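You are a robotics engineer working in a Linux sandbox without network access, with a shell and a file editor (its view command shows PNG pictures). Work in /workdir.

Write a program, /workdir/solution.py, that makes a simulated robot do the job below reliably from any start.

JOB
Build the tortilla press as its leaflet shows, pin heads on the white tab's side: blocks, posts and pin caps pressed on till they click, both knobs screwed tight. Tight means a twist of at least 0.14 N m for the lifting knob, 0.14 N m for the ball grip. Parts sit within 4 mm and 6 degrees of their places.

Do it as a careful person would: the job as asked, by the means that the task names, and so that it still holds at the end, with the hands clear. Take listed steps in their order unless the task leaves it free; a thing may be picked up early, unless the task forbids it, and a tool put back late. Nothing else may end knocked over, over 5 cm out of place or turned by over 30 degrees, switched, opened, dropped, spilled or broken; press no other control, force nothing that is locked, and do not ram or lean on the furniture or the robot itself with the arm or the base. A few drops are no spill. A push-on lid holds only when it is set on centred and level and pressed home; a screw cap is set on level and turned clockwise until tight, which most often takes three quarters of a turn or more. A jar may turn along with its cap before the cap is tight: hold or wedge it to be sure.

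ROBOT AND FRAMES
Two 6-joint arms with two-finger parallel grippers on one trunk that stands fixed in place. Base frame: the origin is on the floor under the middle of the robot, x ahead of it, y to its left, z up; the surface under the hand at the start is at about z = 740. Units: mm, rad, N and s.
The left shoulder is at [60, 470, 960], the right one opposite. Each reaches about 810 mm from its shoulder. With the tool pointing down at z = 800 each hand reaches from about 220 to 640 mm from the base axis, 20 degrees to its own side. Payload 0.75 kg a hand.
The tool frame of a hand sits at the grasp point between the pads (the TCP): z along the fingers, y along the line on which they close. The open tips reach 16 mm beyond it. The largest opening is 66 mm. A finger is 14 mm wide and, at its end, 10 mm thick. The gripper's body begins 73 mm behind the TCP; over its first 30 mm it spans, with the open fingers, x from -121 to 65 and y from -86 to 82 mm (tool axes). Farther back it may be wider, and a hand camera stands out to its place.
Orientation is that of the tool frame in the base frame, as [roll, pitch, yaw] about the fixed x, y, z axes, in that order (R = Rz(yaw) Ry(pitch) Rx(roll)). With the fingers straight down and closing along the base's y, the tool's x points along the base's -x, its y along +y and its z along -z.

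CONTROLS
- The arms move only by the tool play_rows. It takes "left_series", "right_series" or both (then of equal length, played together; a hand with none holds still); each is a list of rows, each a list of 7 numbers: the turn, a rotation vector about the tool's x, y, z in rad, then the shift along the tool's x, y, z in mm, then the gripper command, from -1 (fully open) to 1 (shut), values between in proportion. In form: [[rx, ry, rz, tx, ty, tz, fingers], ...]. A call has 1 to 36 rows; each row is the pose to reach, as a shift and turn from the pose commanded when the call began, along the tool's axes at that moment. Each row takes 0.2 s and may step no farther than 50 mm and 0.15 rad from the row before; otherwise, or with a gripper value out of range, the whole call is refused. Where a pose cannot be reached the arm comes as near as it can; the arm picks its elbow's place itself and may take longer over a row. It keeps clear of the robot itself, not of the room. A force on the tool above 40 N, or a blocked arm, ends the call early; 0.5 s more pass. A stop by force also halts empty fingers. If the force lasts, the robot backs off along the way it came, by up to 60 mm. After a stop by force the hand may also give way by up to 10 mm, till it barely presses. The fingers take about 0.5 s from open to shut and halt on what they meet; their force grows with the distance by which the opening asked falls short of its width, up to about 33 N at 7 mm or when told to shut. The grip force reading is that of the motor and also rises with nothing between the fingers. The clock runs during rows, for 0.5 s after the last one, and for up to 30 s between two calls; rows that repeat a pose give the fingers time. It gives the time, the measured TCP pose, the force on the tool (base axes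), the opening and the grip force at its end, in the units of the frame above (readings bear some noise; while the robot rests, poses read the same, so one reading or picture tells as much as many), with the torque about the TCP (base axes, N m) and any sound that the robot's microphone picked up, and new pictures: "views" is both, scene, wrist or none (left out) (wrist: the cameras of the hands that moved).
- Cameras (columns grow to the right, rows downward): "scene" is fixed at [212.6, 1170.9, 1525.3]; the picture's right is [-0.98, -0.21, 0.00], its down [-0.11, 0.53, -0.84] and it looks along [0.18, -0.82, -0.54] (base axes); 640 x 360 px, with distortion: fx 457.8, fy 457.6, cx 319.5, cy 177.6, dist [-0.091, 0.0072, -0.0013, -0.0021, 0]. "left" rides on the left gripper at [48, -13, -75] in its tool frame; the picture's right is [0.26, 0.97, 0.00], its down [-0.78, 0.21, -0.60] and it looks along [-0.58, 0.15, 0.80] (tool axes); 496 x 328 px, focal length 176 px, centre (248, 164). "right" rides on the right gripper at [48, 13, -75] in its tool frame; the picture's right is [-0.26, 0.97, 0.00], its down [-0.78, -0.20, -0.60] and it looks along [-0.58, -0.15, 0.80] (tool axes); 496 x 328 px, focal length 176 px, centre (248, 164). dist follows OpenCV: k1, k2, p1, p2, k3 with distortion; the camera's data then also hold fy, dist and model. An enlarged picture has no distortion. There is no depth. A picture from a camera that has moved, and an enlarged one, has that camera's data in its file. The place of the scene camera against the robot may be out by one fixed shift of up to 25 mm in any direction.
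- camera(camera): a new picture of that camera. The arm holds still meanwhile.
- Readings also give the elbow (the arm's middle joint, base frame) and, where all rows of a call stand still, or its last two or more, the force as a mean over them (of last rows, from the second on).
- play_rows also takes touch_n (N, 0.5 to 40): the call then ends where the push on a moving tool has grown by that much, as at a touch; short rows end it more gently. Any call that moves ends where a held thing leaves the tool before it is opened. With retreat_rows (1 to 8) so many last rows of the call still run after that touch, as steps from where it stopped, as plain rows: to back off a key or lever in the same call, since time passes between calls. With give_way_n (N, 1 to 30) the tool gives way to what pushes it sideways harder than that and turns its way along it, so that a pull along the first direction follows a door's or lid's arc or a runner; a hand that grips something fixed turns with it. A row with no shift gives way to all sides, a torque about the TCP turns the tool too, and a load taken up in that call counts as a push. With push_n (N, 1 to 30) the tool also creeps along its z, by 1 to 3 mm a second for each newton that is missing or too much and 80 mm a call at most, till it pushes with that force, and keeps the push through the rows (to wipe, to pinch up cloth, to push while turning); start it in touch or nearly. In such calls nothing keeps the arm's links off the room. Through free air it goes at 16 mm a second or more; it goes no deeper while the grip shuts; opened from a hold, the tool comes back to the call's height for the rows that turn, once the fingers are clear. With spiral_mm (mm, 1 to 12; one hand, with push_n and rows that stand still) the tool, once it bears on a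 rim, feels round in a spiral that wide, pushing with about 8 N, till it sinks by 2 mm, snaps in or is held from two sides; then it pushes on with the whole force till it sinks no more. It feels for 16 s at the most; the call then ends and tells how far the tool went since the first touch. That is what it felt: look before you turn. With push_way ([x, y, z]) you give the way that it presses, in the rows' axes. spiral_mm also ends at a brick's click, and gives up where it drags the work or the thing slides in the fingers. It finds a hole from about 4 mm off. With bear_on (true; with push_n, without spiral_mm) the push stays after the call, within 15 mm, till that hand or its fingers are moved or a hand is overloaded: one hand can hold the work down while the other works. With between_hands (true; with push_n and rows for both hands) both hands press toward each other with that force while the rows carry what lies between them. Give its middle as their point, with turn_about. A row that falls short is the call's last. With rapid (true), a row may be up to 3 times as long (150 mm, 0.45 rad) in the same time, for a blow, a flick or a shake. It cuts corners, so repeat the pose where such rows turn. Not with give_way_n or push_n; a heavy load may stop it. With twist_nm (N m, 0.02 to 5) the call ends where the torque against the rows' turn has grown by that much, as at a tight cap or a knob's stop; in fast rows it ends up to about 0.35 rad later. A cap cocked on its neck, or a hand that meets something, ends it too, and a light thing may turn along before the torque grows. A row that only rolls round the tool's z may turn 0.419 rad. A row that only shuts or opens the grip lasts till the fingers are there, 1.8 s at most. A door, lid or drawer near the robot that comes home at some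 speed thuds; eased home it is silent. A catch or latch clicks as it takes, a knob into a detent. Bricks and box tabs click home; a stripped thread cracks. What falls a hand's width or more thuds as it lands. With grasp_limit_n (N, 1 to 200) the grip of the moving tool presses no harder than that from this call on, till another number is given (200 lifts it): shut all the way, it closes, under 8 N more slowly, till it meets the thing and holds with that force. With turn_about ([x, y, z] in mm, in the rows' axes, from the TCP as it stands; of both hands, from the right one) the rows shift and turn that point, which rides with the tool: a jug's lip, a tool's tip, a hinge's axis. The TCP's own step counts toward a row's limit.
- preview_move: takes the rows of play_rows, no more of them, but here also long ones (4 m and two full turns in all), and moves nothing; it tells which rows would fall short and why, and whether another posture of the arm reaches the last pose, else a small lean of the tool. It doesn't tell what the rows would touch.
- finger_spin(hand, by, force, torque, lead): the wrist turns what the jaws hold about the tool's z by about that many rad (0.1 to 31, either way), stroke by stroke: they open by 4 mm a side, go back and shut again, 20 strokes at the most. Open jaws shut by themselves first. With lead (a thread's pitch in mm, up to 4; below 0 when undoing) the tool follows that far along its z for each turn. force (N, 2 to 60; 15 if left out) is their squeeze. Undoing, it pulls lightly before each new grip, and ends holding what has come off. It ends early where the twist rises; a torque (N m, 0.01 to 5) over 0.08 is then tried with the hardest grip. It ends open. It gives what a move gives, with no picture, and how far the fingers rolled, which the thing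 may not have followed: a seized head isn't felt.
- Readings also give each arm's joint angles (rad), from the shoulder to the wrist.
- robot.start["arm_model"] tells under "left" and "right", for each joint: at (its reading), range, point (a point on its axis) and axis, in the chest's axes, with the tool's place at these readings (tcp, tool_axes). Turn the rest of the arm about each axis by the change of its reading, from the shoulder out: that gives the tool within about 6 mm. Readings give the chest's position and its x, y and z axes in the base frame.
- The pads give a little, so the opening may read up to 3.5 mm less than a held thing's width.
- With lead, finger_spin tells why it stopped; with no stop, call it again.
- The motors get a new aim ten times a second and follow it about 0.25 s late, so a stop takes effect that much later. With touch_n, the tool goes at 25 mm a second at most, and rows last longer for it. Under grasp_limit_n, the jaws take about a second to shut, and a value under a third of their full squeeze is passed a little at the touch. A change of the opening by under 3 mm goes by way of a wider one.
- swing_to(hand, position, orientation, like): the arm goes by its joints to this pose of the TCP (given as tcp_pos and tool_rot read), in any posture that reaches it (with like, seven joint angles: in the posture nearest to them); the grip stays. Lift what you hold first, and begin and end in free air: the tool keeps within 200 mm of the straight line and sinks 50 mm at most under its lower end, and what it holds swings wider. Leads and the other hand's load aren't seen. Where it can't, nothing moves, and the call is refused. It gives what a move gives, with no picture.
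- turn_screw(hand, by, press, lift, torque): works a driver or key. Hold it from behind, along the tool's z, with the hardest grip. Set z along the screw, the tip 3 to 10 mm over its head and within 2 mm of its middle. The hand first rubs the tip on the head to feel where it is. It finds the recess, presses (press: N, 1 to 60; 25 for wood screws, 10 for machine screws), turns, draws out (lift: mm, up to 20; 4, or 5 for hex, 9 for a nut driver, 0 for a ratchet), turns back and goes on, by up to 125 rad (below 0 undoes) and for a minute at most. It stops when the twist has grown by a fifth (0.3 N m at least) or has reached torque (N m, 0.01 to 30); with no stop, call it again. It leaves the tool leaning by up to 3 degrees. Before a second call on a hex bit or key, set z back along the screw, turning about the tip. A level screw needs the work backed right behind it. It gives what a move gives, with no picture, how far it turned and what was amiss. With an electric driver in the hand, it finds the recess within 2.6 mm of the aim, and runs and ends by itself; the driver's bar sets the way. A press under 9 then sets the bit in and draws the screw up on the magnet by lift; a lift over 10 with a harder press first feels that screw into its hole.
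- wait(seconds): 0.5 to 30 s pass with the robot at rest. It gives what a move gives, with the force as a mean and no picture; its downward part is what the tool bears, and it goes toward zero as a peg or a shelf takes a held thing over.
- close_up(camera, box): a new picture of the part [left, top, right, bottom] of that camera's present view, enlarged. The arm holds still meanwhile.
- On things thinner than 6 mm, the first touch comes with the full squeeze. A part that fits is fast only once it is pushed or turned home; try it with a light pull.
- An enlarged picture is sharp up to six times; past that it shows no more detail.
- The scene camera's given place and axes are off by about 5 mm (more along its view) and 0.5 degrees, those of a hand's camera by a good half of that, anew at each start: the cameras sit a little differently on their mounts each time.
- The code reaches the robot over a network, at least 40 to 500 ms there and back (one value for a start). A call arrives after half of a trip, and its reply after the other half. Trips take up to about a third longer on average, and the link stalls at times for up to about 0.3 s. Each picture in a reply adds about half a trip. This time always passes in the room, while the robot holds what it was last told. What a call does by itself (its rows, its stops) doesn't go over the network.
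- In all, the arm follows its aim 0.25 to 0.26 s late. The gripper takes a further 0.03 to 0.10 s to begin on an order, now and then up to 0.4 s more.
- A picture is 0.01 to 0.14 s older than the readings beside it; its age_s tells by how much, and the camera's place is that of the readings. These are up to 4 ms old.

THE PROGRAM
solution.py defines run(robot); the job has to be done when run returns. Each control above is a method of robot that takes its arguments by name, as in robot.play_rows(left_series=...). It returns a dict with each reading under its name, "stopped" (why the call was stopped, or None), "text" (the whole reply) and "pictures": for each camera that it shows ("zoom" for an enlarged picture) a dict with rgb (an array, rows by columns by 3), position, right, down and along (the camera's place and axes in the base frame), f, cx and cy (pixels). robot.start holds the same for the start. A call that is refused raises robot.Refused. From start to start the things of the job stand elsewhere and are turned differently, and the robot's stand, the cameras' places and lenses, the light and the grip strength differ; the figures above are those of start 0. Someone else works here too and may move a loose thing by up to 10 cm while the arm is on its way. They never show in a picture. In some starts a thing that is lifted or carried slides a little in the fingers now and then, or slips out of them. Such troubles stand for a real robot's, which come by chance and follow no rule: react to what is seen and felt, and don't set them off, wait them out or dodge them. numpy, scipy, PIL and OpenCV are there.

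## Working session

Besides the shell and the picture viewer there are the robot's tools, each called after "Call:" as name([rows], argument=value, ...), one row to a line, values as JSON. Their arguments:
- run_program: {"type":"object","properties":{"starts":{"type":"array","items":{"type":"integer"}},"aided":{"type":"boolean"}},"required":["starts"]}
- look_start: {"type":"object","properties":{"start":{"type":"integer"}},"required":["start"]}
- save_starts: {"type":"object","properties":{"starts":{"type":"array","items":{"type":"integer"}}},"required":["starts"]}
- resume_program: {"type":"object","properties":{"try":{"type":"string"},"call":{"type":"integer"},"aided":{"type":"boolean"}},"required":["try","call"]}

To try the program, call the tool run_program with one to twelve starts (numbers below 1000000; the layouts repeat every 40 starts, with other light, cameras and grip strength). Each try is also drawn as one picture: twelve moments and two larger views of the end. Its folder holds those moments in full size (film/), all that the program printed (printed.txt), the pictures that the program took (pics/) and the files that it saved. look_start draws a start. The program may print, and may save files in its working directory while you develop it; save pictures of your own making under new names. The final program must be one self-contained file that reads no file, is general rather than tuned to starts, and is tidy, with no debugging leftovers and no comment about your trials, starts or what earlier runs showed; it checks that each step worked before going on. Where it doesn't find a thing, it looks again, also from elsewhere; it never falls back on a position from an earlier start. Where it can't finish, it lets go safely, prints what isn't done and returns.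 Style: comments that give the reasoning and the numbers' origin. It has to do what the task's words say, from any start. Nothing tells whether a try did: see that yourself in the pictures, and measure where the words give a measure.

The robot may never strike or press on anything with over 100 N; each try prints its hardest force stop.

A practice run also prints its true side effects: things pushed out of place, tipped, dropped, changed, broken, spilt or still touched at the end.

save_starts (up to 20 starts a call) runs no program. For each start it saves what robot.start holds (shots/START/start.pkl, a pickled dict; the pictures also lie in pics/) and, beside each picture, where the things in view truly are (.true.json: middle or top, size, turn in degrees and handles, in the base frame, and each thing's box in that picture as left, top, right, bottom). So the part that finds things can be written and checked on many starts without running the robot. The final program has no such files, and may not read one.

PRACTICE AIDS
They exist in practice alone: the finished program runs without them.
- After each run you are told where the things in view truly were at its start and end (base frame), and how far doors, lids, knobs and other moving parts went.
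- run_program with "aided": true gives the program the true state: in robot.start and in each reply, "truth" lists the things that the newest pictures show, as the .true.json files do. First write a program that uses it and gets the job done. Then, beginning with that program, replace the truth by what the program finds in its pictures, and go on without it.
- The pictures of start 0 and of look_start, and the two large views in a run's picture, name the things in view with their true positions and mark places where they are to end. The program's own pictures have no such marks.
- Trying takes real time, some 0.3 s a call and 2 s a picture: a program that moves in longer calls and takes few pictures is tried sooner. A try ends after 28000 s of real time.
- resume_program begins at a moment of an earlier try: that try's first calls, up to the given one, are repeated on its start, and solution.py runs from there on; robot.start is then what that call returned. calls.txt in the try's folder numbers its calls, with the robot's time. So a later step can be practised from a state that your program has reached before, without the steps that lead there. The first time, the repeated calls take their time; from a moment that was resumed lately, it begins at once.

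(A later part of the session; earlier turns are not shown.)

```bash
cd /workdir; cat src/h_skills.py
```

```text
# ----------------------------------------------------------------------------------------------
# Handling the parts
# ----------------------------------------------------------------------------------------------
TWIST = 0.26     # 0.14 N m is asked for; the reading includes up to 0.07 N m of the wrist's friction
SQUEEZE = 10.0   # in N, on the press while it is slid
DRAG = 6.0       # in N: it slides under about that much; its feet stand 110 mm from its middle


class Fitting:
    """A held part on its way into a seat on a host. It meets the host lead_in mm before it is home,
    with its nose (a point of its own). inward is the way in, in the seat's axes."""

    def __init__(self, arm, host, seat, lead_in, nose=(0, 0, 0), inward=-Z):
        self.arm, self.part, self.host, self.seat = arm, arm.held, host, seat
        self.lead_in, self.own_nose, self.inward, self.aside = lead_in, np.array(nose, float), inward, np.zeros(2)
        arm.fitting = self

    @property
    def way(self):
        return (self.host.pose @ self.seat)[:3, :3] @ self.inward

    @property
    def nose(self):
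        return apply(self.part.place.value, self.own_nose)

    def tool(self, short):
        return self.host.pose @ self.seat @ shift(*(np.r_[self.aside, 0] - short * self.inward)) @ inv(self.part.place.value)

    def miss(self):
        return apply(inv(self.host.pose @ self.seat) @ self.part.pose, self.own_nose) - self.own_nose

    def short(self):
        return -self.miss() @ self.inward


def lay(part, pose):
    """The plate, the lever or the disc lies level in its seat, within some mm of a pose on the press."""
    seat = HINGED[part.kind].seat if part.kind in HINGED else DISC_SEAT
    off = inv(seat) @ pose
    part.place.reset(seat @ frame(rot(yaw_of(off) * Z), (*off[:2, 3], 0)), spread_of([2, 2, 0.2], [0.1, 0.1, 1.5]))


def shake(part):
    """The plate or the lever may have swung round its hole."""
    part.place.loosen(carried(spread_of([1, 0.7, 0], [0, 0, 2.5]), shift(*-HINGED[part.kind].hole)))


class Hands:
    def __init__(self, world):
        self.world, self.planner = world, Planner(world)

    def go(self, arm, goal, alone=True):
        if alone:
            self.world.park(self.world.other(arm))
        self.world.travel(arm, goal)

    def rise(self, arm, height=50):
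        arm.glide(arm.raised(arm.pose, arm.pose[2, 3] + height))

    def spot(self, arm, part):
        for shifts, degrees in ((0, 0), (3, 3)):
            part.loosen([shifts, shifts, 0], [0, 0, degrees])
            if self.world.see(arm, part):
                if part.kind in UPRIGHTS and part.strayed and self.world.reverses(arm, part):
                    raise Trouble(f"the {part.kind} lies the other way round")
                return
        raise Trouble(f"the {part.kind} is not where it was", lost=part)

    # Taking and leaving
    def come_down(self, arm, guide, tool, opening, width):
        """Brings the open fingers down round something of a width. The tool's pose is given in the
        frame of a thing that the camera goes by."""
        def above(lift):
            return moved(guide.pose @ tool, lift * Z)

        look = self.see_work if guide.kind == "base" else self.spot
        arm.opening = opening
        self.go(arm, above(55))
        if guide.holder:
            self.see_work(arm, guide.holder)
        look(arm, guide)
        # The fingertips wait above all that they might brush while the hand is lined up.
        narrow, obstacles = hand(round(max(width - 12, 0))), self.world.obstacles()
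        clear = next((lift for lift in range(15, 55, 4) if gap_between(narrow, above(lift), obstacles, 5) >= 5), 55)
        arm.close_in(above(clear), -Z, 3.0)
        look(arm, guide)
        arm.close_in(above(clear), -Z, 1.2)
        arm.glide(above(0))

    def straddle(self, part, take):
        """Gives the tool's pose in the part's frame."""
        hold = inv(part.pose) @ take.pose @ take.grip.pose
        self.come_down(take.arm, part, hold, take.grip.opening, take.grip.width)
        return hold

    def grasp(self, part, take):
        """Shuts the fingers on a part where it stands."""
        arm, grip, hold = take.arm, take.grip, self.straddle(part, take)
        arm.set_fingers(0, grasp_limit_n=200)
        if not -4.5 < arm.gap - grip.width < 2:
            raise Trouble(f"the fingers missed the {part.kind}", lost=part)
        arm.held, arm.hold, arm.taken_from = part, hold @ inv(grip.pose) @ grip.square.pose, part.holder
        part.ride_on(arm)
        if grip is not grip.square:
            part.place.reset(inv(arm.hold), carried(spread_of(2, 2), inv(arm.hold @ shift(z=PINCH))))
        # The pads centre the part and square it to their faces.
        at_pads = arm.hold @ shift(z=PINCH)
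        part.place.loosen(carried(spread_of([0.7, 3, 0.5], [5, 2, 8]), inv(at_pads)))
        pose, rates = part.place.value @ at_pads, carry(at_pads) @ part.place.rates
        self.world.belief.observe(rates[[1, 3, 5]], own_difference(pose, shift(z=PINCH))[[1, 3, 5]], [0.3, 0.8 * DEG, 0.8 * DEG])

    def pick(self, part, take):
        self.grasp(part, take)
        take.arm.load, take.arm.fitting = part, None
        self.rise(take.arm, 30)
        self.check_load(take.arm)

    def see_load(self, arm):
        """Parts slide along the pads and swing between them, now and then by much."""
        world, part, pads = self.world, arm.held, shift(z=PINCH)

        def slack(shifts, degrees):
            spread = carried(spread_of([shifts, 0.1, shifts], [0.2, degrees, 0.2]), inv(pads) @ part.place.value)
            # The lever is carried level, so it doesn't slide lengthwise, and its ends hardly show.
            scale = np.r_[0.1 if part.kind == "lever" else 1, np.ones(5)]
            return spread * np.outer(scale, scale)

        if part.kind == "ball" and arm.fitting:
            part.place.loosen(carried(spread_of(0, [6, 6, 0]), shift(z=-BALL)))
        for shifts, degrees in ((0.5, 1.5), (4, 10)):
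            part.place.loosen(slack(shifts, degrees))
            if world.see(arm, part):
                return True
        down = -arm.pose[2, :3] * [1, 0, 1]
        places = [shift(*drop * down) @ pads @ turn(degrees * DEG * Y) @ inv(pads) @ inv(arm.hold)
                  for drop in (0, 10, 22) for degrees in (0, 25, -25, 55, -55, 85, -85)]
        picture = arm.shoot(np.vstack([apply(arm.pose @ place, part.shape.corners) for place in places]), 5)
        guesses = [(arm.pose @ place, slack(4, 10) + spread_of(0.5, 0.3)) for place in places]
        _, fit = world.best_of(arm, part, part.shape, picture, guesses)
        if fit.support < least_support(part):
            return False
        part.place.reset(arm.mount.value @ fit.pose, spread_of(1, 2))
        return world.see(arm, part)

    def check_load(self, arm):
        if not self.see_load(arm):
            raise Trouble(f"the {arm.held.kind} can't be seen in the fingers")
        slip = own_difference(shift(z=PINCH), arm.held.place.value @ arm.hold @ shift(z=PINCH))
        if np.linalg.norm(slip[:3]) > 9 or np.linalg.norm(slip[3:5]) > 15 * DEG:
            raise Trouble(f"the {arm.held.kind} has slid in the fingers")

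    def let_go(self, arm, holder=None, room=8):
        arm.held.ride_on(holder)
        arm.held = arm.load = None
        arm.set_fingers(arm.gap + room)

    def fetch(self, part, host, puts):
        """Gets a part into a hand that can do one of these puts. Gives the hand, and the seat on
        the host as the part is turned."""
        seats = [inv(host.pose) @ put.pose for put in puts]
        for stops in range(6):
            cost, take, put, direct = self.planner.plan(part, puts, RELAY * (1 + stops))
            if np.isinf(cost):
                raise Trouble(f"no hand can take the {part.kind} to its place")
            alike = inv(take.pose) @ part.pose
            self.pick(part, take)
            if direct:
                return take.arm, seats[puts.index(put)] @ alike
            self.set_down(take.arm, put.pose @ alike)
        raise Trouble(f"the {part.kind} didn't get to the right hand")

    def set_down(self, arm, goal):
        part, planned = arm.load, arm.load.place.value

        def tool(above):
            return moved(goal, above * Z) @ inv(part.place.value)

        self.go(arm, tool(25))
        self.see_load(arm)
        if np.linalg.norm(own_difference(inv(planned), inv(part.place.value)) * [1, 1, 1, 40, 40, 40]) > 10:
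            raise Trouble(f"the {part.kind} has slid in the fingers")
        arm.close_in(tool(8), -Z, 3.0)
        arm.glide(tool(-1), 25)
        self.let_go(arm, room=12)
        self.rise(arm, 55)
        part.place.reset(moved(goal, (part.pose - goal)[:3, 3] * [1, 1, 0]), 0 * np.eye(6))
        part.loosen([4, 4, 1], [1, 1, 4])
        self.spot(arm, part)

    def move_aside(self, part, host, puts, shun):
        """If it can be done, the part is put down by the hand and the grip for one of its later puts."""
        if np.isfinite(self.planner.plan(part, puts, RELAY)[0]):
            arm, _ = self.fetch(part, host, puts)
        else:
            take = cheapest(self.planner.takes(part))
            if take.arm is None:
                raise Trouble(f"no hand can take the {part.kind} out of the way")
            arm = take.arm
            self.pick(part, take)
        self.set_down(arm, self.planner.aside(arm, shun))

    def withdraw(self, arm):
        """After some trouble: takes a load back out of its seat, lets go of anything else, and rises."""
        fitting = arm.fitting
        if arm.load:
            if fitting and np.linalg.norm(fitting.miss()) < fitting.lead_in + 10:
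                arm.glide(moved(arm.pose, min(fitting.short() - fitting.lead_in - 10, 0) * fitting.way), 30)
        elif arm.held:
            self.let_go(arm, arm.taken_from)
        elif arm.opening < arm.gap - EMPTY:
            arm.set_fingers(arm.gap + 8)
        arm.fitting = None
        if arm.pose[2, 3] < TABLE + 150:
            self.rise(arm, 25 if arm.load else 60)

    # Fitting
    def see_work(self, arm, host, touched=False):
        """The press slides under 3 N, so after a touch it may stand anywhere near its old place."""
        if host.holder:
            self.see_work(arm, host.holder, touched)
        for shifts, degrees in ((1.5, 0.7) if touched else (0, 0), (5, 2.5), (12, 6))[:2 if host.holder else 3]:
            host.loosen([shifts, shifts, 0], [0, 0, degrees])
            # The load may hide nearly all of it.
            if self.world.see(arm, host) or self.world.in_sight(arm, host) < 100:
                return
        raise Trouble(f"the {host.kind} is not where it was", lost=host)

    def look_at(self, fitting, touched=False):
        self.see_work(fitting.arm, fitting.host, touched)
        self.check_load(fitting.arm)

    def line_up(self, fitting, above=25):
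        """Carries the load to the mouth of its seat, looking at both on the way."""
        self.go(fitting.arm, moved(fitting.tool(fitting.lead_in + 8), above * Z))
        self.look_at(fitting)
        fitting.arm.close_in(fitting.tool(fitting.lead_in + 8), fitting.way, 2.5)
        self.look_at(fitting)

    def rub(self, fitting, shorts, sways):
        """Moves the load through some depths, swayed to the sides, so that it drops off a rim."""
        aside, path = fitting.aside, []
        for short, sway in zip(shorts, sways):
            fitting.aside = aside + sway
            path.append(fitting.arm.solve(fitting.tool(short)))
        fitting.aside = aside
        fitting.arm.follow(path + 2 * [fitting.arm.solve(fitting.tool(shorts[-1]))])

    def enter(self, fitting, depth, play=(1.2, 1.2), sway=0.0):
        """Tries the mouth till the load goes some mm in. It fits within play mm to either side of
        a place that is known to about 1 mm. Each miss makes the places round it less likely."""
        arm, start = fitting.arm, fitting.aside
        places = np.array(list(itertools.product(np.arange(-3.5, 3.6, 0.5), repeat=2)))

        def fits(place):
            return np.exp(-0.5 * (((places - place) / play) ** 2).sum(1))

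        def inside():
            return fitting.short() < fitting.lead_in - depth / 2

        odds = 1 / (1 + (places ** 2).sum(1) / 3) ** 2.5
        for _ in range(12):
            fitting.aside = start + max(places, key=lambda place: odds @ fits(place))
            arm.close_in(fitting.tool(fitting.lead_in + 3), fitting.way, 0.9, fitting.nose, tries=4)
            if sway:
                self.rub(fitting, fitting.lead_in + np.linspace(1, 1 - depth, 17), ring(sway, 16, 0, 4 * np.pi)[:, :2] * [0, 1])
            for more in (0, 1):
                arm.glide(fitting.tool(fitting.lead_in - depth - more), 20)
                if inside():
                    break
            tried = fitting.miss()[:2] - start
            self.see_work(arm, fitting.host, touched=True)
            # A pin is best seen while its tip is free.
            if fitting.part.kind not in PIN_LENGTH:
                self.check_load(arm)
            if inside():
                # It is in, so it is nearly where it belongs, whatever the pictures say.
                now = fitting.miss()[:2]
                fitting.aside = now + np.clip((fitting.aside + start + tried) / 2 - now, -1.5, 1.5)
                return
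            odds *= 1 - 0.85 * fits(tried)
            arm.glide(fitting.tool(fitting.lead_in + 5))
            self.look_at(fitting)
        raise Trouble(f"the {fitting.part.kind} doesn't go in")

    def lay_down(self, fitting):
        """Lowers the plate or the lever into its seat, and inches its hole into line with the others."""
        arm, fitting.aside = fitting.arm, np.zeros(2)
        arm.glide(fitting.tool(-1.5), 20)
        for _ in range(2):
            self.see_work(arm, fitting.host, touched=True)
            off = fitting.miss()[0]
            if abs(off) < 0.9:
                break
            arm.creep(fitting.tool(-1.5), -np.sign(off) * (fitting.host.pose @ fitting.seat)[:3, 0], fitting.nose)
        self.leave(fitting)

    def leave(self, fitting):
        self.let_go(fitting.arm, fitting.host)
        self.inspect(fitting.arm, fitting.part, fitting.part.place.value)

    def inspect(self, arm, part, pose):
        """Looks from above, past the open fingers, at a part that was left in a pose on the press."""
        lay(part, pose)
        self.rise(arm)
        arm.opening = OPEN
        self.rise(arm)
        self.see_work(arm, part.holder, touched=True)
        self.spot(arm, part)

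    def centre(self, part, take, slide):
        """Brings the fingers down where they would hold the plate or the lever if it lay straight.
        Shut lightly, they swing it there. Then they slide it along the press by so many mm."""
        arm, grip, base, seat = take.arm, take.grip, part.holder, HINGED[part.kind].seat
        along, across, _ = apply(inv(seat) @ part.place.value, grip.pose[:3, 3]) - grip.pose[:3, 3]
        self.come_down(arm, base, seat @ shift(along) @ grip.pose, min(grip.opening + 2 * abs(across), OPEN), grip.width)
        arm.set_fingers(0, grasp_limit_n=12)
        if abs(arm.gap - grip.width) > 4:
            raise Trouble(f"the fingers missed the {part.kind}", lost=part)
        if slide:
            arm.creep(moved(arm.pose, slide * base.pose[:3, 0]), np.sign(slide) * base.pose[:3, 0])
        arm.set_fingers(arm.gap + 10, grasp_limit_n=200)
        self.inspect(arm, part, seat @ shift(along + slide))

    def reach(self, prod, host, way, alone=True):
        """Brings the shut fingers to 11 mm before the place where a prod bears on a part of the
        host. Gives the poses of the tool for so many mm past that touch."""
        arm, tool = prod.arm, inv(host.pose) @ prod.pose @ prod.grip.pose

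        def past(distance):
            return host.pose @ moved(tool, distance * way)

        arm.opening = 0.0
        self.go(arm, moved(past(-12), 30 * Z), alone)
        self.see_work(arm, host)
        arm.close_in(past(-12), host.pose[:3, :3] @ way, 3.0)
        self.see_work(arm, host)
        arm.close_in(past(-11), host.pose[:3, :3] @ way, 1.5)
        return past

    def slide(self, base, prods, way):
        """Takes the press through some poses on the table, squeezed by its ends between both hands."""
        arms, tools = [prod.arm for prod in prods], [prod.grip.pose for prod in prods]
        inwards, sinks = [-np.sign(tool[0, 3]) * X for tool in tools], np.zeros(2)
        for prod, inward in zip(prods, inwards):
            self.reach(prod, base, inward, alone=prod is prods[0])

        def play(poses, pasts, squeezes, motion=np.zeros(6)):
            """Each hand leans towards the other, so that the squeeze doesn't turn the press. The arms
            give way by up to 3.5 mm for each N, so each also leans by its half of the table's drag."""
            moves, drag = {}, DRAG * motion / (np.linalg.norm(motion * [1, 1, 1, 0, 0, 110]) + 1e-9)
            force = drag[:3] @ poses[-1][:3, :3]
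            torque = drag[5] * 110 ** 2 - np.cross(sum(tools)[:3, 3] / 2, force)[2]
            for arm, tool, other, inward, sink in zip(arms, tools, tools[::-1], inwards, sinks):
                span = (other - tool)[:3, 3] * [1, 1, 0]
                half = force / 2 + np.cross(span, Z) * torque / (span @ span)
                path = [arm.solve(pose @ moved(tool, past * inward - sink * Z)) for pose, past in zip(poses, pasts)]
                forces = [pose[:3, :3] @ (squeeze * unit(span) + half) for pose, squeeze in zip(poses, squeezes)]
                aims = arm.commands(path, forces)
                moves[arm] = [between(arm.command, aims[0], share) for share in (1 / 3, 2 / 3)] + aims
            self.world.link.play(moves)
            # A hand that climbs by 14 mm slips over the board's edge, so it is aimed that much lower.
            climbed = np.array([(arm.pose - base.pose @ tool)[2, 3] for arm, tool in zip(arms, tools)])
            sinks[:] = np.clip(sinks + 0.5 * (climbed - 1), 0, 7)

        def feel():
            """The press is where the hands are. Tells by how much they are too near each other, or too far."""
            own, there = (np.array([pose[:2, 3] for pose in pair]) for pair in (tools, [arm.pose for arm in arms]))
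            R = rot((np.arctan2(*(own[1] - own[0])) - np.arctan2(*(there[1] - there[0]))) * Z)
            base.place.value = frame(R, np.r_[there.mean(0) - R[:2, :2] @ own.mean(0), base.pose[2, 3]])
            return abs(np.linalg.norm(there[1] - there[0]) - np.linalg.norm(own[1] - own[0]))

        try:
            play(10 * [base.pose], (-8, -6, -4, -3, -2, -1, 0, 0, 0, 0), 5 * (0,) + (2, 4, 7, SQUEEZE, SQUEEZE))
            # The faces are where the hands have met them.
            tools = [moved(tool, inward * ((inv(base.pose) @ arm.pose - tool)[:3, 3] @ inward))
                     for arm, tool, inward in zip(arms, tools, inwards)]
            start, lead, most = base.pose, np.zeros(3), np.array([15, 15, 8])
            for goal in way[[12, -1]]:
                # Legs of 40 mm at the most, at the hands too. The aim leads by what the press has trailed.
                motion = difference(start, goal)
                legs = int((np.linalg.norm(motion[:3]) + 130 * abs(motion[5])) / 40) + 1
                for poses in np.split(np.array([between(start, goal, share) for share in np.linspace(0, 1, 8 * legs + 1)[1:]]), legs):
                    play([slid(pose, lead) for pose in poses], 8 * [0], 8 * [SQUEEZE], motion)
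                    if feel() > 12:
                        raise Trouble("the press has slipped from between the hands")
                    lead = np.clip(lead + 0.6 * difference(base.pose, poses[-1])[[0, 1, 5]] / (1, 1, DEG), -most, most)
                start = goal
        finally:
            feel()
            base.loosen([4, 4, 0], [0, 0, 2])
            tools, sinks[:] = [inv(base.pose) @ arm.pose for arm in arms], 0
            play(7 * [base.pose], (0, 0, 0, -3, -7, -11, -12), (6, 3, 0, 0, 0, 0, 0))
        for arm in arms:
            self.rise(arm, 90)

    def screw(self, part):
        """Turns a knob that stands on its stud clockwise till it is tight, stroke by stroke. Most of
        the way it runs under a light grip. But pads that go on round a knob that is down roll it out
        sideways, hard enough to tear the posts off. So the last radian goes in small steps."""
        take, half = self.planner.stroke(part)
        arm, width, thread = take.arm, take.grip.width, 2 * np.pi * THREADS[part.kind]
        hold = self.straddle(part, take)
        axis, middle, first = (part.pose @ hold)[:3, 3], arm.command, min(part.turned, thread)

        def roll(opening, squeeze, angle, step):
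            """The first row lasts till the fingers are there."""
            arm.opening, start = opening, own_difference(middle, arm.command)[5]
            angles = np.linspace(start, angle, int(abs(angle - start) / step) + 2)
            arm.play([middle @ turn(a * Z) for a in (start, *angles, angle)], grasp_limit_n=squeeze)
            if not opening and abs(arm.gap - width) > 4:
                raise Trouble(f"the fingers missed the {part.kind}", lost=part)

        def tighten():
            """One stroke with the hardest grip. The twist rises by 0.1 N m in 0.15 rad once the knob is down."""
            angle, twists = -half, [0.0]
            while angle < half:
                step = 0.03 if twists[-1] > 0.11 else 0.07
                angle, part.turned = angle + step, part.turned + step
                roll(0.0, 200, angle, 0.1)
                twists.append(arm.twist)
                # Where the pads slip before that much, a long pull at nearly as much will do.
                if sum(twists[-2:]) / 2 >= TWIST or len(twists) > 12 and min(twists[-12:]) >= TWIST - 0.05:
                    return True
            return False

        while part.turned < 2 * thread:
            # The hand sinks with the knob, and is drawn back to the axis that friction takes it from.
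            sunk = (min(part.turned, thread) - first) * PITCH / (2 * np.pi)
            roll(width + 9, 200, -half, 0.4)
            middle = moved(middle, np.clip(0.5 * (axis - sunk * Z - arm.pose[:3, 3]), -1.5, 1.5))
            stroke = min(2 * half, thread - 0.9 - part.turned)
            if stroke > 0.1:
                part.turned += stroke
                roll(0.0, 240 / width, stroke - half, 0.28)
            elif tighten():
                arm.set_fingers(width + 9)
                return arm
        part.turned = thread
        raise Trouble(f"the {part.kind} doesn't get tight")
```

```bash
cd /workdir; ls runs/036_start22 runs/036_start22/film | head -40; tail -3 runs/036_start22/calls.txt; cat dev/harness.py | head -120; cat src/b_parts.py | sed -n 1,176p
```

```text
runs/036_start22:
calls.txt
film
film.png
fits.pkl
moves.pkl
ov
pics
printed.txt
solution.py
trace.txt

runs/036_start22/film:
00_0s.png
01_51s.png
02_92s.png
03_152s.png
04_216s.png
05_338s.png
06_465s.png
07_675s.png
08_798s.png
09_985s.png
10_1154s.png
11_1413s.png
937 1409.9 s close_up
938 1410.1 s close_up
939 1413.3 s play_rows
"""Development harness: loads src/ as module prog, traces it, and keeps checkpoints."""
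import sys,os,types,time,pickle,glob,functools,traceback
sys.path[:0]=['/workdir/dev','/workdir']
import numpy as np, cv2, load
cv2.setNumThreads(1)
np.set_printoptions(precision=2,suppress=True,linewidth=220)
P=types.ModuleType('prog'); sys.modules['prog']=P; load.load(P.__dict__)
S=types.SimpleNamespace(n=0,clock=0,log=None,truth={},now=[],world=None,depth=0,fits=[],made=[],t0=time.time())
def log(*a):
    if S.log is None: S.log=open('trace.txt','w',buffering=1)
    print(f'{S.n:4d} {S.clock:6.1f} '+' '*S.depth+' '.join(str(x) for x in a),file=S.log)
class Proxy:
    def __init__(s,robot): s.r=robot; s.start=robot.start; s.Refused=robot.Refused; s.take(robot.start)
    def take(s,r):
        S.clock=r.get('clock',S.clock)
        if r.get('truth'):
            S.now=r['truth']
            held=[a.held.kind for a in S.world.arms if a.held] if S.world else []
            for t in r['truth']:
                key=t['name'],tuple(t['centre']); old=S.truth.get(key)
                if S.world and t['name'] in NAMES and NAMES[t['name']] not in held and (old is None and any(k[0]==key[0] for k in S.truth) or old and old['tilt']!=t['tilt']):
                    log('   truth',NAMES[t['name']],t['centre'],t['yaw'],t['tilt'],t['foot_top_z'])
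                S.truth[key]=t
    def __getattr__(s,name):
        f=getattr(s.r,name)
        def call(**k):
            S.n+=1; r=f(**k); s.take(r)
            extra=[l for l in r['text'].split('\n') if l and not l.startswith(('left_','right_','clock','chest','truth','left joints allow','right joints allow'))] if 'clock' in r else []
            if extra or name not in('play_rows','close_up'): log('  >',name,{a:b for a,b in k.items() if 'series' not in a},' | '.join(extra)[:400])
            return r
        return call
def overlay(pic,shape,poses,blockers):
    im=pic.rgb.copy()
    for pose,col in zip(poses,[(255,0,255),(0,255,0)]):
        o=P.Outline(pic,shape,pose,blockers,spacing=4 if col[0]==0 else 9,most=1500)
        for (u,v) in o.pixels: cv2.circle(im,(int(u*16),int(v*16)),10,col,-1,cv2.LINE_AA,4)
    return im
def kind_of(shape): return next((k for k,v in P.SHAPES.items() if v is shape),None) or next((t.kind for t in S.world.things if t.shape is shape),'fingers')
def trace_fits():
    enl=P.Arm.enlarge
    def enl2(self,*a,**k):
        p=enl(self,*a,**k); p.n=S.n; p.tint=self.tint; p.side=self.side; return p
    P.Arm.enlarge=enl2
    init=P.Fit.__init__
    def init2(self,pictures,shape,guess,spread,blockers=(),*a,**k):
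        init(self,pictures,shape,guess,spread,blockers,*a,**k); self.args=(pictures,shape,guess,spread,blockers); S.last=self; S.made.append(self)
    P.Fit.__init__=init2
    def report(f,found,what):
        pics,shape,guess,spread,bl=f.args; kind=what.kind if what else 'fingers'; d=P.own_difference(guess,f.pose)
        log(f'fit {kind} {found} sup {f.support:.2f} sur {f.surprise:.1f} det {f.details:.2f} n {f.count} d {d[:3].round(1)} {(d[3:]/P.DEG).round(1)} sd {np.sqrt(np.diag(f.spread))[:3]} {(np.sqrt(np.diag(f.spread))[3:]/P.DEG).round(1)}')
        os.makedirs('ov',exist_ok=True)
        for p in pics: cv2.imwrite(f'ov/{p.n:04d}_{kind.replace(" ","")}.jpg',overlay(p,shape,[guess,f.pose],bl)[...,::-1])
        S.fits.append(dict(kind=kind,pics=[(p.n,p.tint,p.side) for p in pics],guess=guess,pose=f.pose,spread=spread,found=found,support=f.support,gap=[a.gap for a in S.world.arms if a.side==pics[0].side][0],bl=[(kind_of(s),T) for s,T in bl[:1]]+[(kind_of(s),T) for s,T in bl[1:] if kind_of(s)!='fingers']))
    for name in ('see','find_fingers','best_of'):
        def wrap(f,name):
            def g(self,*a,**k):
                S.last=None; S.made=[]; r=f(self,*a,**k); what=a[1] if len(a)>1 else None
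                if S.made: S.last=max(S.made,key=lambda x:x.merit)
                if name=='best_of': report(r[1],f'best {r[0]}/{len(a[4])}',what)
                elif S.last: report(S.last,'ok' if r else 'FAIL',what)
                return r
            return g
        setattr(P.World,name,wrap(getattr(P.World,name),name))
def short(x):
    if isinstance(x,P.Arm): return x.side
    if isinstance(x,P.Thing): return f'{x.kind}{x.place.slot.start//6}'
    if isinstance(x,np.ndarray) and x.shape==(4,4): return f'{x[:3,3].round(1)}z{x[:3,2].round(2)}'
    if isinstance(x,(float,np.floating)): return f'{x:.2f}'
    if isinstance(x,(list,tuple)): return '('+' '.join(short(v) for v in x[:4])+')'
    if isinstance(x,(int,str,bool,np.bool_,np.ndarray)) or x is None: return str(x)
    return type(x).__name__
def trace(cls,*names):
    for name in names:
        if not hasattr(cls,name): continue
        def wrap(f,name):
            def g(self,*a,**k):
                log(name,short(self) if isinstance(self,P.Arm) else '',*map(short,a),*[f'{x}={short(y)}' for x,y in k.items()]); S.depth+=1
                try: r=f(self,*a,**k)
                except Exception as e: log('!!',repr(e)[:200],'' if isinstance(e,P.Trouble) else traceback.format_exc(limit=-3)); raise
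                finally: S.depth-=1
                if r is not None and r is not True: log(' =',short(r))
                return r
            return g
        setattr(cls,name,wrap(getattr(cls,name),name))
def trace_close_in():
    f=P.Arm.close_in; m=P.Arm.miss
    def miss(self,*a):
        r=m(self,*a); S.misses.append(r); return r
    def g(self,goal,*a,**k):
        S.misses=[]; r=f(self,goal,*a,**k)
        log('close_in',self.side,short(goal),r,' '.join(f'{np.linalg.norm(np.cross(x[:3],a[0])):.1f}/{x[:3]@a[0]:.1f}/{np.linalg.norm(x[3:])/P.DEG:.1f}' for x in S.misses),S.misses[-1][:3].round(1) if S.misses else '','trim',(self.trims[self.ways,range(6)]*1000).round(0),'F',self.force); return r
    S.misses=[]; P.Arm.miss=miss; P.Arm.close_in=g
NAMES={'press base':'base','hinge block':'block','lever post':'post','pressing disc':'disc','top plate':'plate','press lever':'lever','long pin':'long pin','short pin':'short pin','pin cap':'cap','lifting knob':'knob','ball grip':'ball','pin rest':'rest'}
def true_pose(t):
    kind=NAMES[t['name']]; s=P.SHAPES[kind]; R=P.rot(t['yaw']*P.DEG*P.Z); c=np.array(t['centre'],float)
    if t['tilt']>45: R=R@P.rot(np.pi/2*P.X)
    lo=np.min([p.low for p in s.pieces],0); hi=np.max([p.high for p in s.pieces],0)
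    T=P.frame(R,c-R@((lo+hi)/2))
    if t['tilt']<3 and t['foot_top_z'][0]<742: T[2,3]=742 if kind=='base' else 740
    return kind,T
def cheat(J,start):
    """things from the saved truth of this start"""
    import json
    d={}; w,F=J.world,J.finder
    for c in ('scene','left','right'):
        for t in json.load(open(f'/workdir/shots/{start}/pics/000_{c}.true.json'))['things']: d[t['name'],tuple(t['centre'])]=t
    d.update(S.truth)
    for t in d.values():
        if t['name'] in NAMES and NAMES[t['name']] in P.KIT:
            kind,T=true_pose(t); thing=next(x for x in F.missing if x.kind==kind); F.missing.remove(thing); w.things.append(thing)
            thing.place.reset(T,P.carried(P.spread_of([2,2,.4],[.2,.2,2]),P.frame(T[:3,:3])))
    w.things+=F.riders; F.riders=[]; assert not F.missing,[x.kind for x in F.missing]
def start_no(): return int(os.getcwd().rsplit('start',1)[1].split('_')[0])
def finish():
    pickle.dump(S.fits,open('fits.pkl','wb')); pickle.dump(getattr(S,'moves',[]),open('moves.pkl','wb')); print('calls',S.n,'clock',S.clock,'real',round(time.time()-S.t0),'cpu',round(time.process_time()))
def checkpoint(obj,name=''):
    w=S.world; r=w.link.robot; rep=w.link.reply; w.link.robot=None; w.link.reply=None
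    pickle.dump(obj,open(f'ck_{S.n}.pkl','wb')); w.link.robot=r; w.link.reply=rep; log('== checkpoint',S.n,name)
def restore(robot,run,n):
    obj=pickle.load(open(f'/workdir/runs/{run}/ck_{n}.pkl','rb')); w=S.world=getattr(obj,'world',obj)
# ----------------------------------------------------------------------------------------------
# The kit. Sizes are measured from close pictures of the parts. All parts that stand have their
# origin in the middle of their foot; on the press, x runs from the hinge to the posts and the
# white tab lies towards -y. Pins and caps have z along the way in which the pins go in.
# ----------------------------------------------------------------------------------------------
TABLE = 740.0
ACROSS = turn(-np.pi / 2 * X)        # lays z along +y
HALF_TURN = turn(np.pi * Z)
DOWN = np.diag([-1.0, 1.0, -1.0])    # a tool that points down and closes along y
FEET = 2.0                           # the base's board stands this far above the table
DECK = 20.0                          # the base's top
DOWEL, STUD = 10.5, 11.5             # how far dowels and studs stand out
AXLE_X = 92.0                        # both pins lie this far from the middle
HINGE_ROW, POST_ROW = 30.0, 19.0     # the dowel rows' distances from the middle line
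HINGE_HOLE, POST_HOLE = 12.0, 50.0   # the holes' heights in block and post
HEAD = 12.0                          # a pin head's length
PIN_LENGTH = {"long pin": 86.0, "short pin": 64.0}
PLATE_STUD, LEVER_STUD = np.array([40.0, -51.9, 18.0]), np.array([-97.3, 0.0, 20.0])
STUDS = {"knob": PLATE_STUD, "ball": LEVER_STUD}
THREADS = {"knob": 6, "ball": 4}     # each slips onto its stud till it is so many turns from home
PITCH = 1.0
LEVER_HOLE = 102.5
BALL = 24.5                          # the height of the ball's middle above the foot of its neck
# Where the parts belong on the base. A cap sits 1 mm from the block or post.
UPRIGHT_SEATS = [(kind, shift(end * AXLE_X, side * row, DECK))
                 for kind, end, row in (("block", -1, HINGE_ROW), ("post", 1, POST_ROW)) for side in (1, -1)]
DISC_SEAT, PLATE_SEAT, LEVER_SEAT = shift(z=17), shift(z=22), shift(AXLE_X - LEVER_HOLE, 0, 60)
# Plate and lever: their seat, their hole, their tail (which swings farthest), and their pin.
Hinged = collections.namedtuple("Hinged", "seat hole tail pin")
HINGED = {"plate": Hinged(PLATE_SEAT, -AXLE_X * X, 60 * X, "long pin"),
          "lever": Hinged(LEVER_SEAT, LEVER_HOLE * X, -100 * X, "short pin")}
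PIN_SEATS = {"long pin": shift(-AXLE_X, -HINGE_ROW - 8, DECK + HINGE_HOLE) @ ACROSS,
             "short pin": shift(AXLE_X, -POST_ROW - 8, DECK + POST_HOLE) @ ACROSS}
CAP_SEATS = {kind: PIN_SEATS[kind] @ shift(z=length - 9) for kind, length in PIN_LENGTH.items()}


def swung(kind, degrees):
    """A swing of the plate or the lever round its hole. The pins' play allows about 3 degrees."""
    return shift(*HINGED[kind].hole) @ turn(degrees * DEG * Z) @ shift(*-HINGED[kind].hole)


def cross_hole(x, z, half_width, radius=4.85):
    return [(apply(shift(x, side * half_width, z) @ ACROSS, ring(radius, 16)), side * Y) for side in (1, -1)]


def slab(outline, half_width, radius, colour):
    """An outline of (x, z) pairs, drawn out along y."""
    return Piece([(x, side * (half_width - radius), z) for x, z in outline for side in (1, -1)], radius, colour)


def arc(x, z, radius, first, last):
    return [(x + a, z + b) for a, b, _ in ring(radius, 8, first * DEG, last * DEG)]


def stud(foot):
    return lathe([(3, -1), (3, STUD)], shift(*foot), "steel", 12, creases=False)


def base_shape():
    dowels = [lathe([(3, -1), (3, 8.4), (1.8, DOWEL)], shift(end * AXLE_X + along, side * row, DECK), "dowel", 12,
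                    creases=False)
              for end, row in ((-1, HINGE_ROW), (1, POST_ROW)) for side in (1, -1) for along in (12, -12)]
    return Shape([box((-115, 115), (-75, 75), (0, DECK), 1, "dark")] + dowels)


def upright_shape(height, hole):
    dowel_holes = [(ring(4, 16) + along * X, -Z) for along in (12, -12)]
    return Shape([box((-20, 20), (-8, 8), (0, height), 1.2, "oak")], cross_hole(0, hole, 8) + dowel_holes)


def disc_shape():
    return Shape([lathe([(64, 0), (64, 4)], colour="white", sides=48), box((-11, 11), (-95, -62), (0, 3.6), 0, "white"),
                  box((-11, 11), (-96.5, -81.3), (0, 22), 1.5, "white")])


def plate_shape():
    tongue = slab(arc(-AXLE_X, 10, 8.2, 90, 270) + [(-67, 1.8), (-67, 18.2)], 21, 0, "dark")
    return Shape([box((-68.8, 68.8), (-70, 70), (0, 17.8), 2.2, "dark"), box((-39.6, 39.6), (-14.85, 14.85), (17, 37.6), 0.8, "oak"),
                  tongue, stud(PLATE_STUD)], cross_hole(-AXLE_X, 10, 21))


def lever_shape():
    bar = slab(arc(LEVER_HOLE, 10, 9.9, -90, 90) + [(-112.2, 0.1), (-112.2, 19.9)], 9.9, 0, "oak")
    return Shape([bar, stud(LEVER_STUD)], cross_hole(LEVER_HOLE, 10, 10))


def pin_shape(length):
    """Bright steel mirrors what is round it, so it has no colour to go by."""
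    return Shape([lathe([(8, -HEAD), (8.5, 0.5 - HEAD), (8.5, -0.5), (8, 0)], creases=False),
                  lathe([(4, -1), (4, length - 2), (2.7, length)], sides=16, creases=False)],
                 [(ring(8.2, 24) - HEAD * Z, -Z), (ring(8.2, 24), Z)])


def cap_shape():
    return Shape([lathe([(7, 0), (8, 1), (8, 14), (7, 15)], colour="red")],
                 [(ring(4.6, 16), -Z), (ring(7, 24), -Z), (ring(7, 24) + 15 * Z, Z)])


def knob_shape():
    return Shape([lathe([(12.35, 0), (12.35, 18.7), (11.15, 20)], colour="black")], [(ring(11.2, 24) + 20 * Z, Z)])


def ball_shape():
    ball = [(15 * np.sin(a), BALL - 15 * np.cos(a)) for a in np.linspace(0.4, np.pi - 0.01, 12)]
    return Shape([lathe(ball, colour="green", creases=False), lathe([(9, 0), (9, 14)], colour="green")])


def rest_shape():
    bars = [box((-68, 0), (y - 3.75, y + 3.75), (5, 17), 0.5, "wood") for y in (-25.8, 12.3)]
    return Shape([box((-68, 68), (-55, 55), (0, 6), 1, "wood"), box((2, 68), (-7.5, 8), (5, 12.5), 0.5, "wood")] + bars)


def finger_pieces(gap):
    """The fingers' outline, fitted to pictures from the hands' own cameras. Each row is a cross
    section: z, x from and to, inner and outer face beyond the opening."""
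    blade = [(16, -2, 8, 0, 2), (-20, -14.7, 15, 3.5, 19), (-60, -29, 23, 7.5, 38)]
    root = [(-22, -15, 17, 5, 18), (-50, -30, 30, 9, 32), (-73, -32, 32, 9, 45)]
    return [Piece([(x, side * (gap / 2 + y), z) for z, *spans in sections for x in spans[:2] for y in spans[2:]],
                  colour="black", creases=False) for sections in (blade, root) for side in (1, -1)]


@functools.lru_cache(None)
def fingers(gap):
    return Shape(finger_pieces(gap), margin=0.8, true_from=-8)


# Behind the fingers: the rail, the hand's camera, the box on the hand's back, and the wrist.
HAND_BODY = [box((-35, 35), (-86, 86), (-108, -73)), box((35, 68), (-28, 28), (-105, -68)),
             box((-121, -35), (-26, 26), (-152, -92)), box((-38, 38), (-38, 38), (-235, -108))]


@functools.lru_cache(None)
def hand(gap):
    pads = [box((-7, 7), sorted([side * gap / 2, side * (gap / 2 + 10)]), (-8, 16)) for side in (1, -1)]
    return Shape(finger_pieces(gap) + pads + HAND_BODY, margin=3)


@functools.lru_cache(None)
def palm(gap):
    """All but the fingertips, with the space between the fingers: what stands there gets caught."""
    web = [(x, side * (gap / 2 + y), z) for z, half, y in ((-26, 17, 22), (-73, 32, 45))
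           for x in (half, -half) for side in (1, -1)]
    return Shape([Piece(web)] + HAND_BODY)


SHAPES = {"base": base_shape(), "block": upright_shape(26, HINGE_HOLE), "post": upright_shape(65, POST_HOLE),
          "disc": disc_shape(), "plate": plate_shape(), "lever": lever_shape(), "cap": cap_shape(),
          "knob": knob_shape(), "ball": ball_shape(), "rest": rest_shape(),
          **{kind: pin_shape(length) for kind, length in PIN_LENGTH.items()}}
# In N, from the parts' sizes; the soft arm sinks by 2.5 mm for each.
WEIGHTS = {"plate": 3.0, "disc": 0.6, "lever": 0.6, "long pin": 0.5, "short pin": 0.4, "post": 0.3}
ROUND, UPRIGHTS = ("knob", "ball", "cap", *PIN_LENGTH), ("block", "post")


def lays_of(kind):
    """The ways in which a part can lie on the table, with its middle over the origin. The first is
    the usual one. A pin rests on its head and its tip, a fallen ball on its neck's rim."""
    tips = {"block": [0 * X, 90 * X, 90 * Y, 180 * X], "post": [0 * X, 90 * X, 90 * Y, 180 * X],
            "knob": [0 * X, 90 * X, 180 * X], "ball": [0 * X, 75.5 * X], "cap": [-90 * X, 0 * X, 180 * X],
            "long pin": [-93 * X], "short pin": [-94 * X]}.get(kind, [0 * X])
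    shape, lays = SHAPES[kind], []
    for R in map(rot, np.array(tips) * DEG):
        lowest = min((piece.corners @ R[2]).min() - piece.radius for piece in shape.pieces)
        lays.append(frame(R, (*-(R @ shape.middle)[:2], TABLE + FEET * (kind == "base") - lowest)))
    return lays


LAYS = {kind: lays_of(kind) for kind in SHAPES}


def likenesses(kind, pose):
    """The poses in which a part looks the same. A round one that lies has the first with its x level."""
    if kind in ROUND and abs(pose[2, 2]) < 0.9:
        pose = pose @ turn(np.arctan2(pose[2, 0], -pose[2, 1]) * Z)
    count = 24 if kind in ROUND else 2 if kind in UPRIGHTS else 1
    return pose @ np.array([turn(2 * np.pi * k / count * Z) for k in range(count)])
```

```bash
cd /workdir; cat > dev/check.py <<'EOF'
"""Reads 'N: press base middle [...], turned ...; ...' lines; prints each part's offset from its place."""
import sys,re,numpy as np
# middles in the base's frame (x hinge->posts, tab to -y), z absolute
NOM={'pressing disc':[(0,-16,770)],'top plate':[(-15.7,0,783)],'press lever':[(-10.5,0,818)],'long pin':[(-92,-1,772)],'short pin':[(92,-1,811)],
 'hinge block':[(-92,30,775),(-92,-30,775)],'lever post':[(92,19,795),(92,-19,795)],'pin cap':[(-92,46.5,772),(92,35.5,811)],
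 'lifting knob':[(40,-51.9,792)],'ball grip':[(-107.8,0,842)]}
for line in sys.stdin:
    it=[(n.strip(),np.array(eval(p)),float(t)) for n,p,t in re.findall(r'([a-z ]+) middle (\[[^\]]*\]), turned (-?[\d.]+)',line)]
    if not it: continue
    _,b,yaw=next(x for x in it if x[0]=='press base')
    # the yaw is rounded to a degree: take it from the fixed parts
    fx=[x for x in it if x[0] in('hinge block','lever post')]
    best=None
    for y in yaw+np.arange(-.5,.51,.05):
        c,s=np.cos(np.radians(y)),np.sin(np.radians(y)); R=np.array([[c,s],[-s,c]])
        e=sum(min(np.linalg.norm(R@(p-b)[:2]-n[:2]) for n in NOM[k])**2 for k,p,_ in fx)
        if best is None or e<best[0]: best=e,R
    R=best[1]; out=[];worst=0;wa=0;cnt=0
    for k,p,t in it:
        if k not in NOM: continue
        q=np.r_[R@(p-b)[:2],p[2]]; d=min((q-n for n in NOM[k]),key=np.linalg.norm); a=(t-yaw+90)%180-90 if k not in('lifting knob','ball grip') else 0
        cnt+=1; worst=max(worst,np.linalg.norm(d)); wa=max(wa,abs(a))
        if np.linalg.norm(d)>1.8 or abs(a)>2: out.append(f'{k} {d.round(1)} {a:.0f}deg')
    print(line.split(':')[0][:12],f'parts {cnt}/13 worst {worst:.1f} mm {wa:.0f} deg |','; '.join(out))
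EOF
cat > /tmp/t036.txt <<'EOF'
20: press base middle [429.0, 128.0, 756.0], turned -41.0 degrees; pressing disc middle [420.0, 115.0, 770.0], turned -42.0 degrees; top plate middle [419.0, 138.0, 783.0], turned -41.0 degrees; press lever middle [422.0, 133.0, 818.0], turned -41.0 degrees; long pin middle [360.0, 187.0, 772.0], turned 139.0 degrees; short pin middle [498.0, 65.0, 811.0], turned 139.0 degrees; hinge block middle [380.0, 211.0, 775.0], turned -40.0 degrees; hinge block middle [340.0, 166.0, 775.0], turned -41.0 degrees; lever post middle [511.0, 81.0, 795.0], turned 139.0 degrees; lever post middle [486.0, 53.0, 795.0], turned -41.0 degrees; pin cap middle [391.0, 223.0, 772.0], turned 139.0 degrees; lifting knob middle [427.0, 62.0, 792.0], turned 88.0 degrees; ball grip middle [349.0, 198.0, 842.0], turned -161.0 degrees
21: press base middle [444.0, 143.0, 756.0], turned -36.0 degrees; pressing disc middle [436.0, 130.0, 770.0], turned -35.0 degrees; top plate middle [431.0, 151.0, 783.0], turned -35.0 degrees; press lever middle [435.0, 148.0, 818.0], turned -36.0 degrees; long pin middle [369.0, 195.0, 772.0], turned 145.0 degrees; short pin middle [518.0, 88.0, 811.0], turned 144.0 degrees; hinge block middle [387.0, 221.0, 775.0], turned 145.0 degrees; hinge block middle [352.0, 172.0, 775.0], turned 145.0 degrees; lever post middle [530.0, 105.0, 795.0], turned -36.0 degrees; lever post middle [508.0, 74.0, 795.0], turned 145.0 degrees; pin cap middle [539.0, 117.0, 811.0], turned 144.0 degrees; pin cap middle [396.0, 234.0, 772.0], turned 145.0 degrees; lifting knob middle [447.0, 76.0, 792.0], turned 85.0 degrees; ball grip middle [356.0, 205.0, 842.0], turned -123.0 degrees
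22: press base middle [398.0, 102.0, 756.0], turned -52.0 degrees; pressing disc middle [385.0, 91.0, 770.0], turned -53.0 degrees; top plate middle [389.0, 113.0, 783.0], turned -52.0 degrees; press lever middle [392.0, 111.0, 818.0], turned -52.0 degrees; long pin middle [341.0, 174.0, 772.0], turned 128.0 degrees; short pin middle [453.0, 28.0, 811.0], turned 126.0 degrees; hinge block middle [365.0, 193.0, 775.0], turned 130.0 degrees; hinge block middle [318.0, 157.0, 775.0], turned -52.0 degrees; lever post middle [439.0, 17.0, 795.0], turned 127.0 degrees; lever post middle [469.0, 41.0, 795.0], turned -52.0 degrees; pin cap middle [482.0, 50.0, 811.0], turned 126.0 degrees; pin cap middle [379.0, 203.0, 772.0], turned 128.0 degrees; lifting knob middle [383.0, 37.0, 792.0], turned -13.0 degrees; ball grip middle [332.0, 188.0, 842.0], turned -67.0 degrees
23: press base middle [401.0, 99.0, 756.0], turned -58.0 degrees; pressing disc middle [388.0, 90.0, 770.0], turned -58.0 degrees; top plate middle [394.0, 112.0, 783.0], turned -58.0 degrees; press lever middle [395.0, 108.0, 818.0], turned -58.0 degrees; long pin middle [351.0, 175.0, 772.0], turned 122.0 degrees; short pin middle [449.0, 21.0, 811.0], turned 122.0 degrees; hinge block middle [377.0, 193.0, 775.0], turned 122.0 degrees; hinge block middle [326.0, 160.0, 775.0], turned 122.0 degrees; lever post middle [466.0, 31.0, 795.0], turned 122.0 degrees; lever post middle [434.0, 11.0, 795.0], turned 122.0 degrees; pin cap middle [480.0, 40.0, 811.0], turned 122.0 degrees; pin cap middle [391.0, 201.0, 772.0], turned 122.0 degrees; lifting knob middle [380.0, 37.0, 792.0], turned 171.0 degrees; ball grip middle [344.0, 191.0, 842.0], turned -1.0 degrees
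24: press base middle [395.0, 52.0, 756.0], turned -93.0 degrees; pressing disc middle [379.0, 52.0, 770.0], turned -94.0 degrees; top plate middle [396.0, 68.0, 783.0], turned -93.0 degrees; press lever middle [396.0, 62.0, 818.0], turned -93.0 degrees; long pin middle [397.0, 144.0, 772.0], turned 87.0 degrees; short pin middle [388.0, -40.0, 811.0], turned 88.0 degrees; hinge block middle [429.0, 142.0, 775.0], turned 87.0 degrees; hinge block middle [369.0, 145.0, 775.0], turned -93.0 degrees; lever post middle [409.0, -41.0, 795.0], turned 87.0 degrees; lever post middle [371.0, -39.0, 795.0], turned 87.0 degrees; pin cap middle [425.0, -41.0, 811.0], turned 88.0 degrees; pin cap middle [445.0, 142.0, 772.0], turned 87.0 degrees; lifting knob middle [341.0, 14.0, 792.0], turned 11.0 degrees; ball grip middle [401.0, 160.0, 842.0], turned -41.0 degrees
25: press base middle [395.0, 141.0, 756.0], turned 131.0 degrees; pressing disc middle [408.0, 153.0, 770.0], turned 131.0 degrees; top plate middle [404.0, 130.0, 783.0], turned 131.0 degrees; press lever middle [401.0, 133.0, 818.0], turned 131.0 degrees; long pin middle [456.0, 73.0, 772.0], turned -49.0 degrees; short pin middle [335.0, 212.0, 811.0], turned -49.0 degrees; hinge block middle [433.0, 52.0, 775.0], turned -49.0 degrees; hinge block middle [478.0, 92.0, 775.0], turned -48.0 degrees; lever post middle [349.0, 223.0, 795.0], turned 131.0 degrees; lever post middle [320.0, 198.0, 795.0], turned -49.0 degrees; pin cap middle [420.0, 42.0, 772.0], turned -49.0 degrees; pin cap middle [308.0, 188.0, 811.0], turned -49.0 degrees; lifting knob middle [407.0, 207.0, 792.0], turned -143.0 degrees; ball grip middle [465.0, 59.0, 842.0], turned -116.0 degrees
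27: press base middle [417.0, 147.0, 756.0], turned -37.0 degrees; pressing disc middle [408.0, 133.0, 770.0], turned -37.0 degrees; top plate middle [405.0, 156.0, 783.0], turned -37.0 degrees; press lever middle [408.0, 153.0, 818.0], turned -36.0 degrees; long pin middle [343.0, 201.0, 772.0], turned 144.0 degrees; short pin middle [490.0, 91.0, 811.0], turned 144.0 degrees; hinge block middle [362.0, 226.0, 775.0], turned 144.0 degrees; hinge block middle [326.0, 178.0, 775.0], turned -37.0 degrees; lever post middle [503.0, 107.0, 795.0], turned -36.0 degrees; lever post middle [480.0, 77.0, 795.0], turned 144.0 degrees; pin cap middle [512.0, 121.0, 811.0], turned 144.0 degrees; pin cap middle [371.0, 239.0, 772.0], turned 144.0 degrees; lifting knob middle [418.0, 81.0, 792.0], turned 162.0 degrees; ball grip middle [329.0, 210.0, 842.0], turned 171.0 degrees
28: press base middle [380.0, 57.0, 756.0], turned -82.0 degrees; pressing disc middle [365.0, 57.0, 770.0], turned -82.0 degrees; top plate middle [377.0, 74.0, 783.0], turned -82.0 degrees; press lever middle [378.0, 69.0, 818.0], turned -82.0 degrees; long pin middle [367.0, 149.0, 772.0], turned 98.0 degrees; short pin middle [391.0, -33.0, 811.0], turned 98.0 degrees; hinge block middle [398.0, 153.0, 775.0], turned -82.0 degrees; hinge block middle [338.0, 144.0, 775.0], turned -82.0 degrees; lever post middle [374.0, -36.0, 795.0], turned 98.0 degrees; lever post middle [412.0, -31.0, 795.0], turned -83.0 degrees; pin cap middle [427.0, -29.0, 811.0], turned 98.0 degrees; pin cap middle [414.0, 156.0, 772.0], turned 98.0 degrees; lifting knob middle [333.0, 11.0, 792.0], turned -133.0 degrees; ball grip middle [365.0, 166.0, 842.0], turned -146.0 degrees
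29: press base middle [395.0, 119.0, 756.0], turned -54.0 degrees; pressing disc middle [383.0, 110.0, 770.0], turned -55.0 degrees; top plate middle [387.0, 132.0, 783.0], turned -54.0 degrees; press lever middle [390.0, 128.0, 818.0], turned -54.0 degrees; long pin middle [341.0, 193.0, 772.0], turned 126.0 degrees; short pin middle [448.0, 43.0, 811.0], turned 124.0 degrees; hinge block middle [317.0, 177.0, 775.0], turned -54.0 degrees; hinge block middle [366.0, 212.0, 775.0], turned -52.0 degrees; lever post middle [433.0, 33.0, 795.0], turned -54.0 degrees; lever post middle [464.0, 56.0, 795.0], turned 126.0 degrees; pin cap middle [478.0, 64.0, 811.0], turned 124.0 degrees; pin cap middle [379.0, 221.0, 772.0], turned 126.0 degrees; lifting knob middle [379.0, 56.0, 792.0], turned -76.0 degrees; ball grip middle [333.0, 207.0, 842.0], turned 165.0 degrees
EOF
python3 dev/check.py < /tmp/t036.txt
```

```text
20 parts 12/13 worst 2.3 mm 1 deg | pressing disc [1.8 0.3 0. ] -1deg; top plate [1.6 0.9 0. ] 0deg; press lever [ 1.9 -0.9  0. ] 0deg; lifting knob [2.1 1.  0. ] 0deg
21 parts 13/13 worst 1.7 mm 1 deg | 
22 parts 13/13 worst 2.3 mm 2 deg | lifting knob [2.3 0.3 0. ] 0deg
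23 parts 13/13 worst 1.5 mm 0 deg | 
24 parts 13/13 worst 1.5 mm 1 deg | 
25 parts 13/13 worst 1.9 mm 1 deg | lifting knob [ 1.8 -0.6  0. ] 0deg
27 parts 13/13 worst 2.2 mm 1 deg | ball grip [-0.4 -2.2  0. ] 0deg
28 parts 13/13 worst 2.3 mm 1 deg | pressing disc [-2.   1.1  0. ] 0deg; ball grip [-2.2  0.   0. ] 0deg
29 parts 13/13 worst 3.0 mm 2 deg | lifting knob [2.  2.3 0. ] 0deg
```

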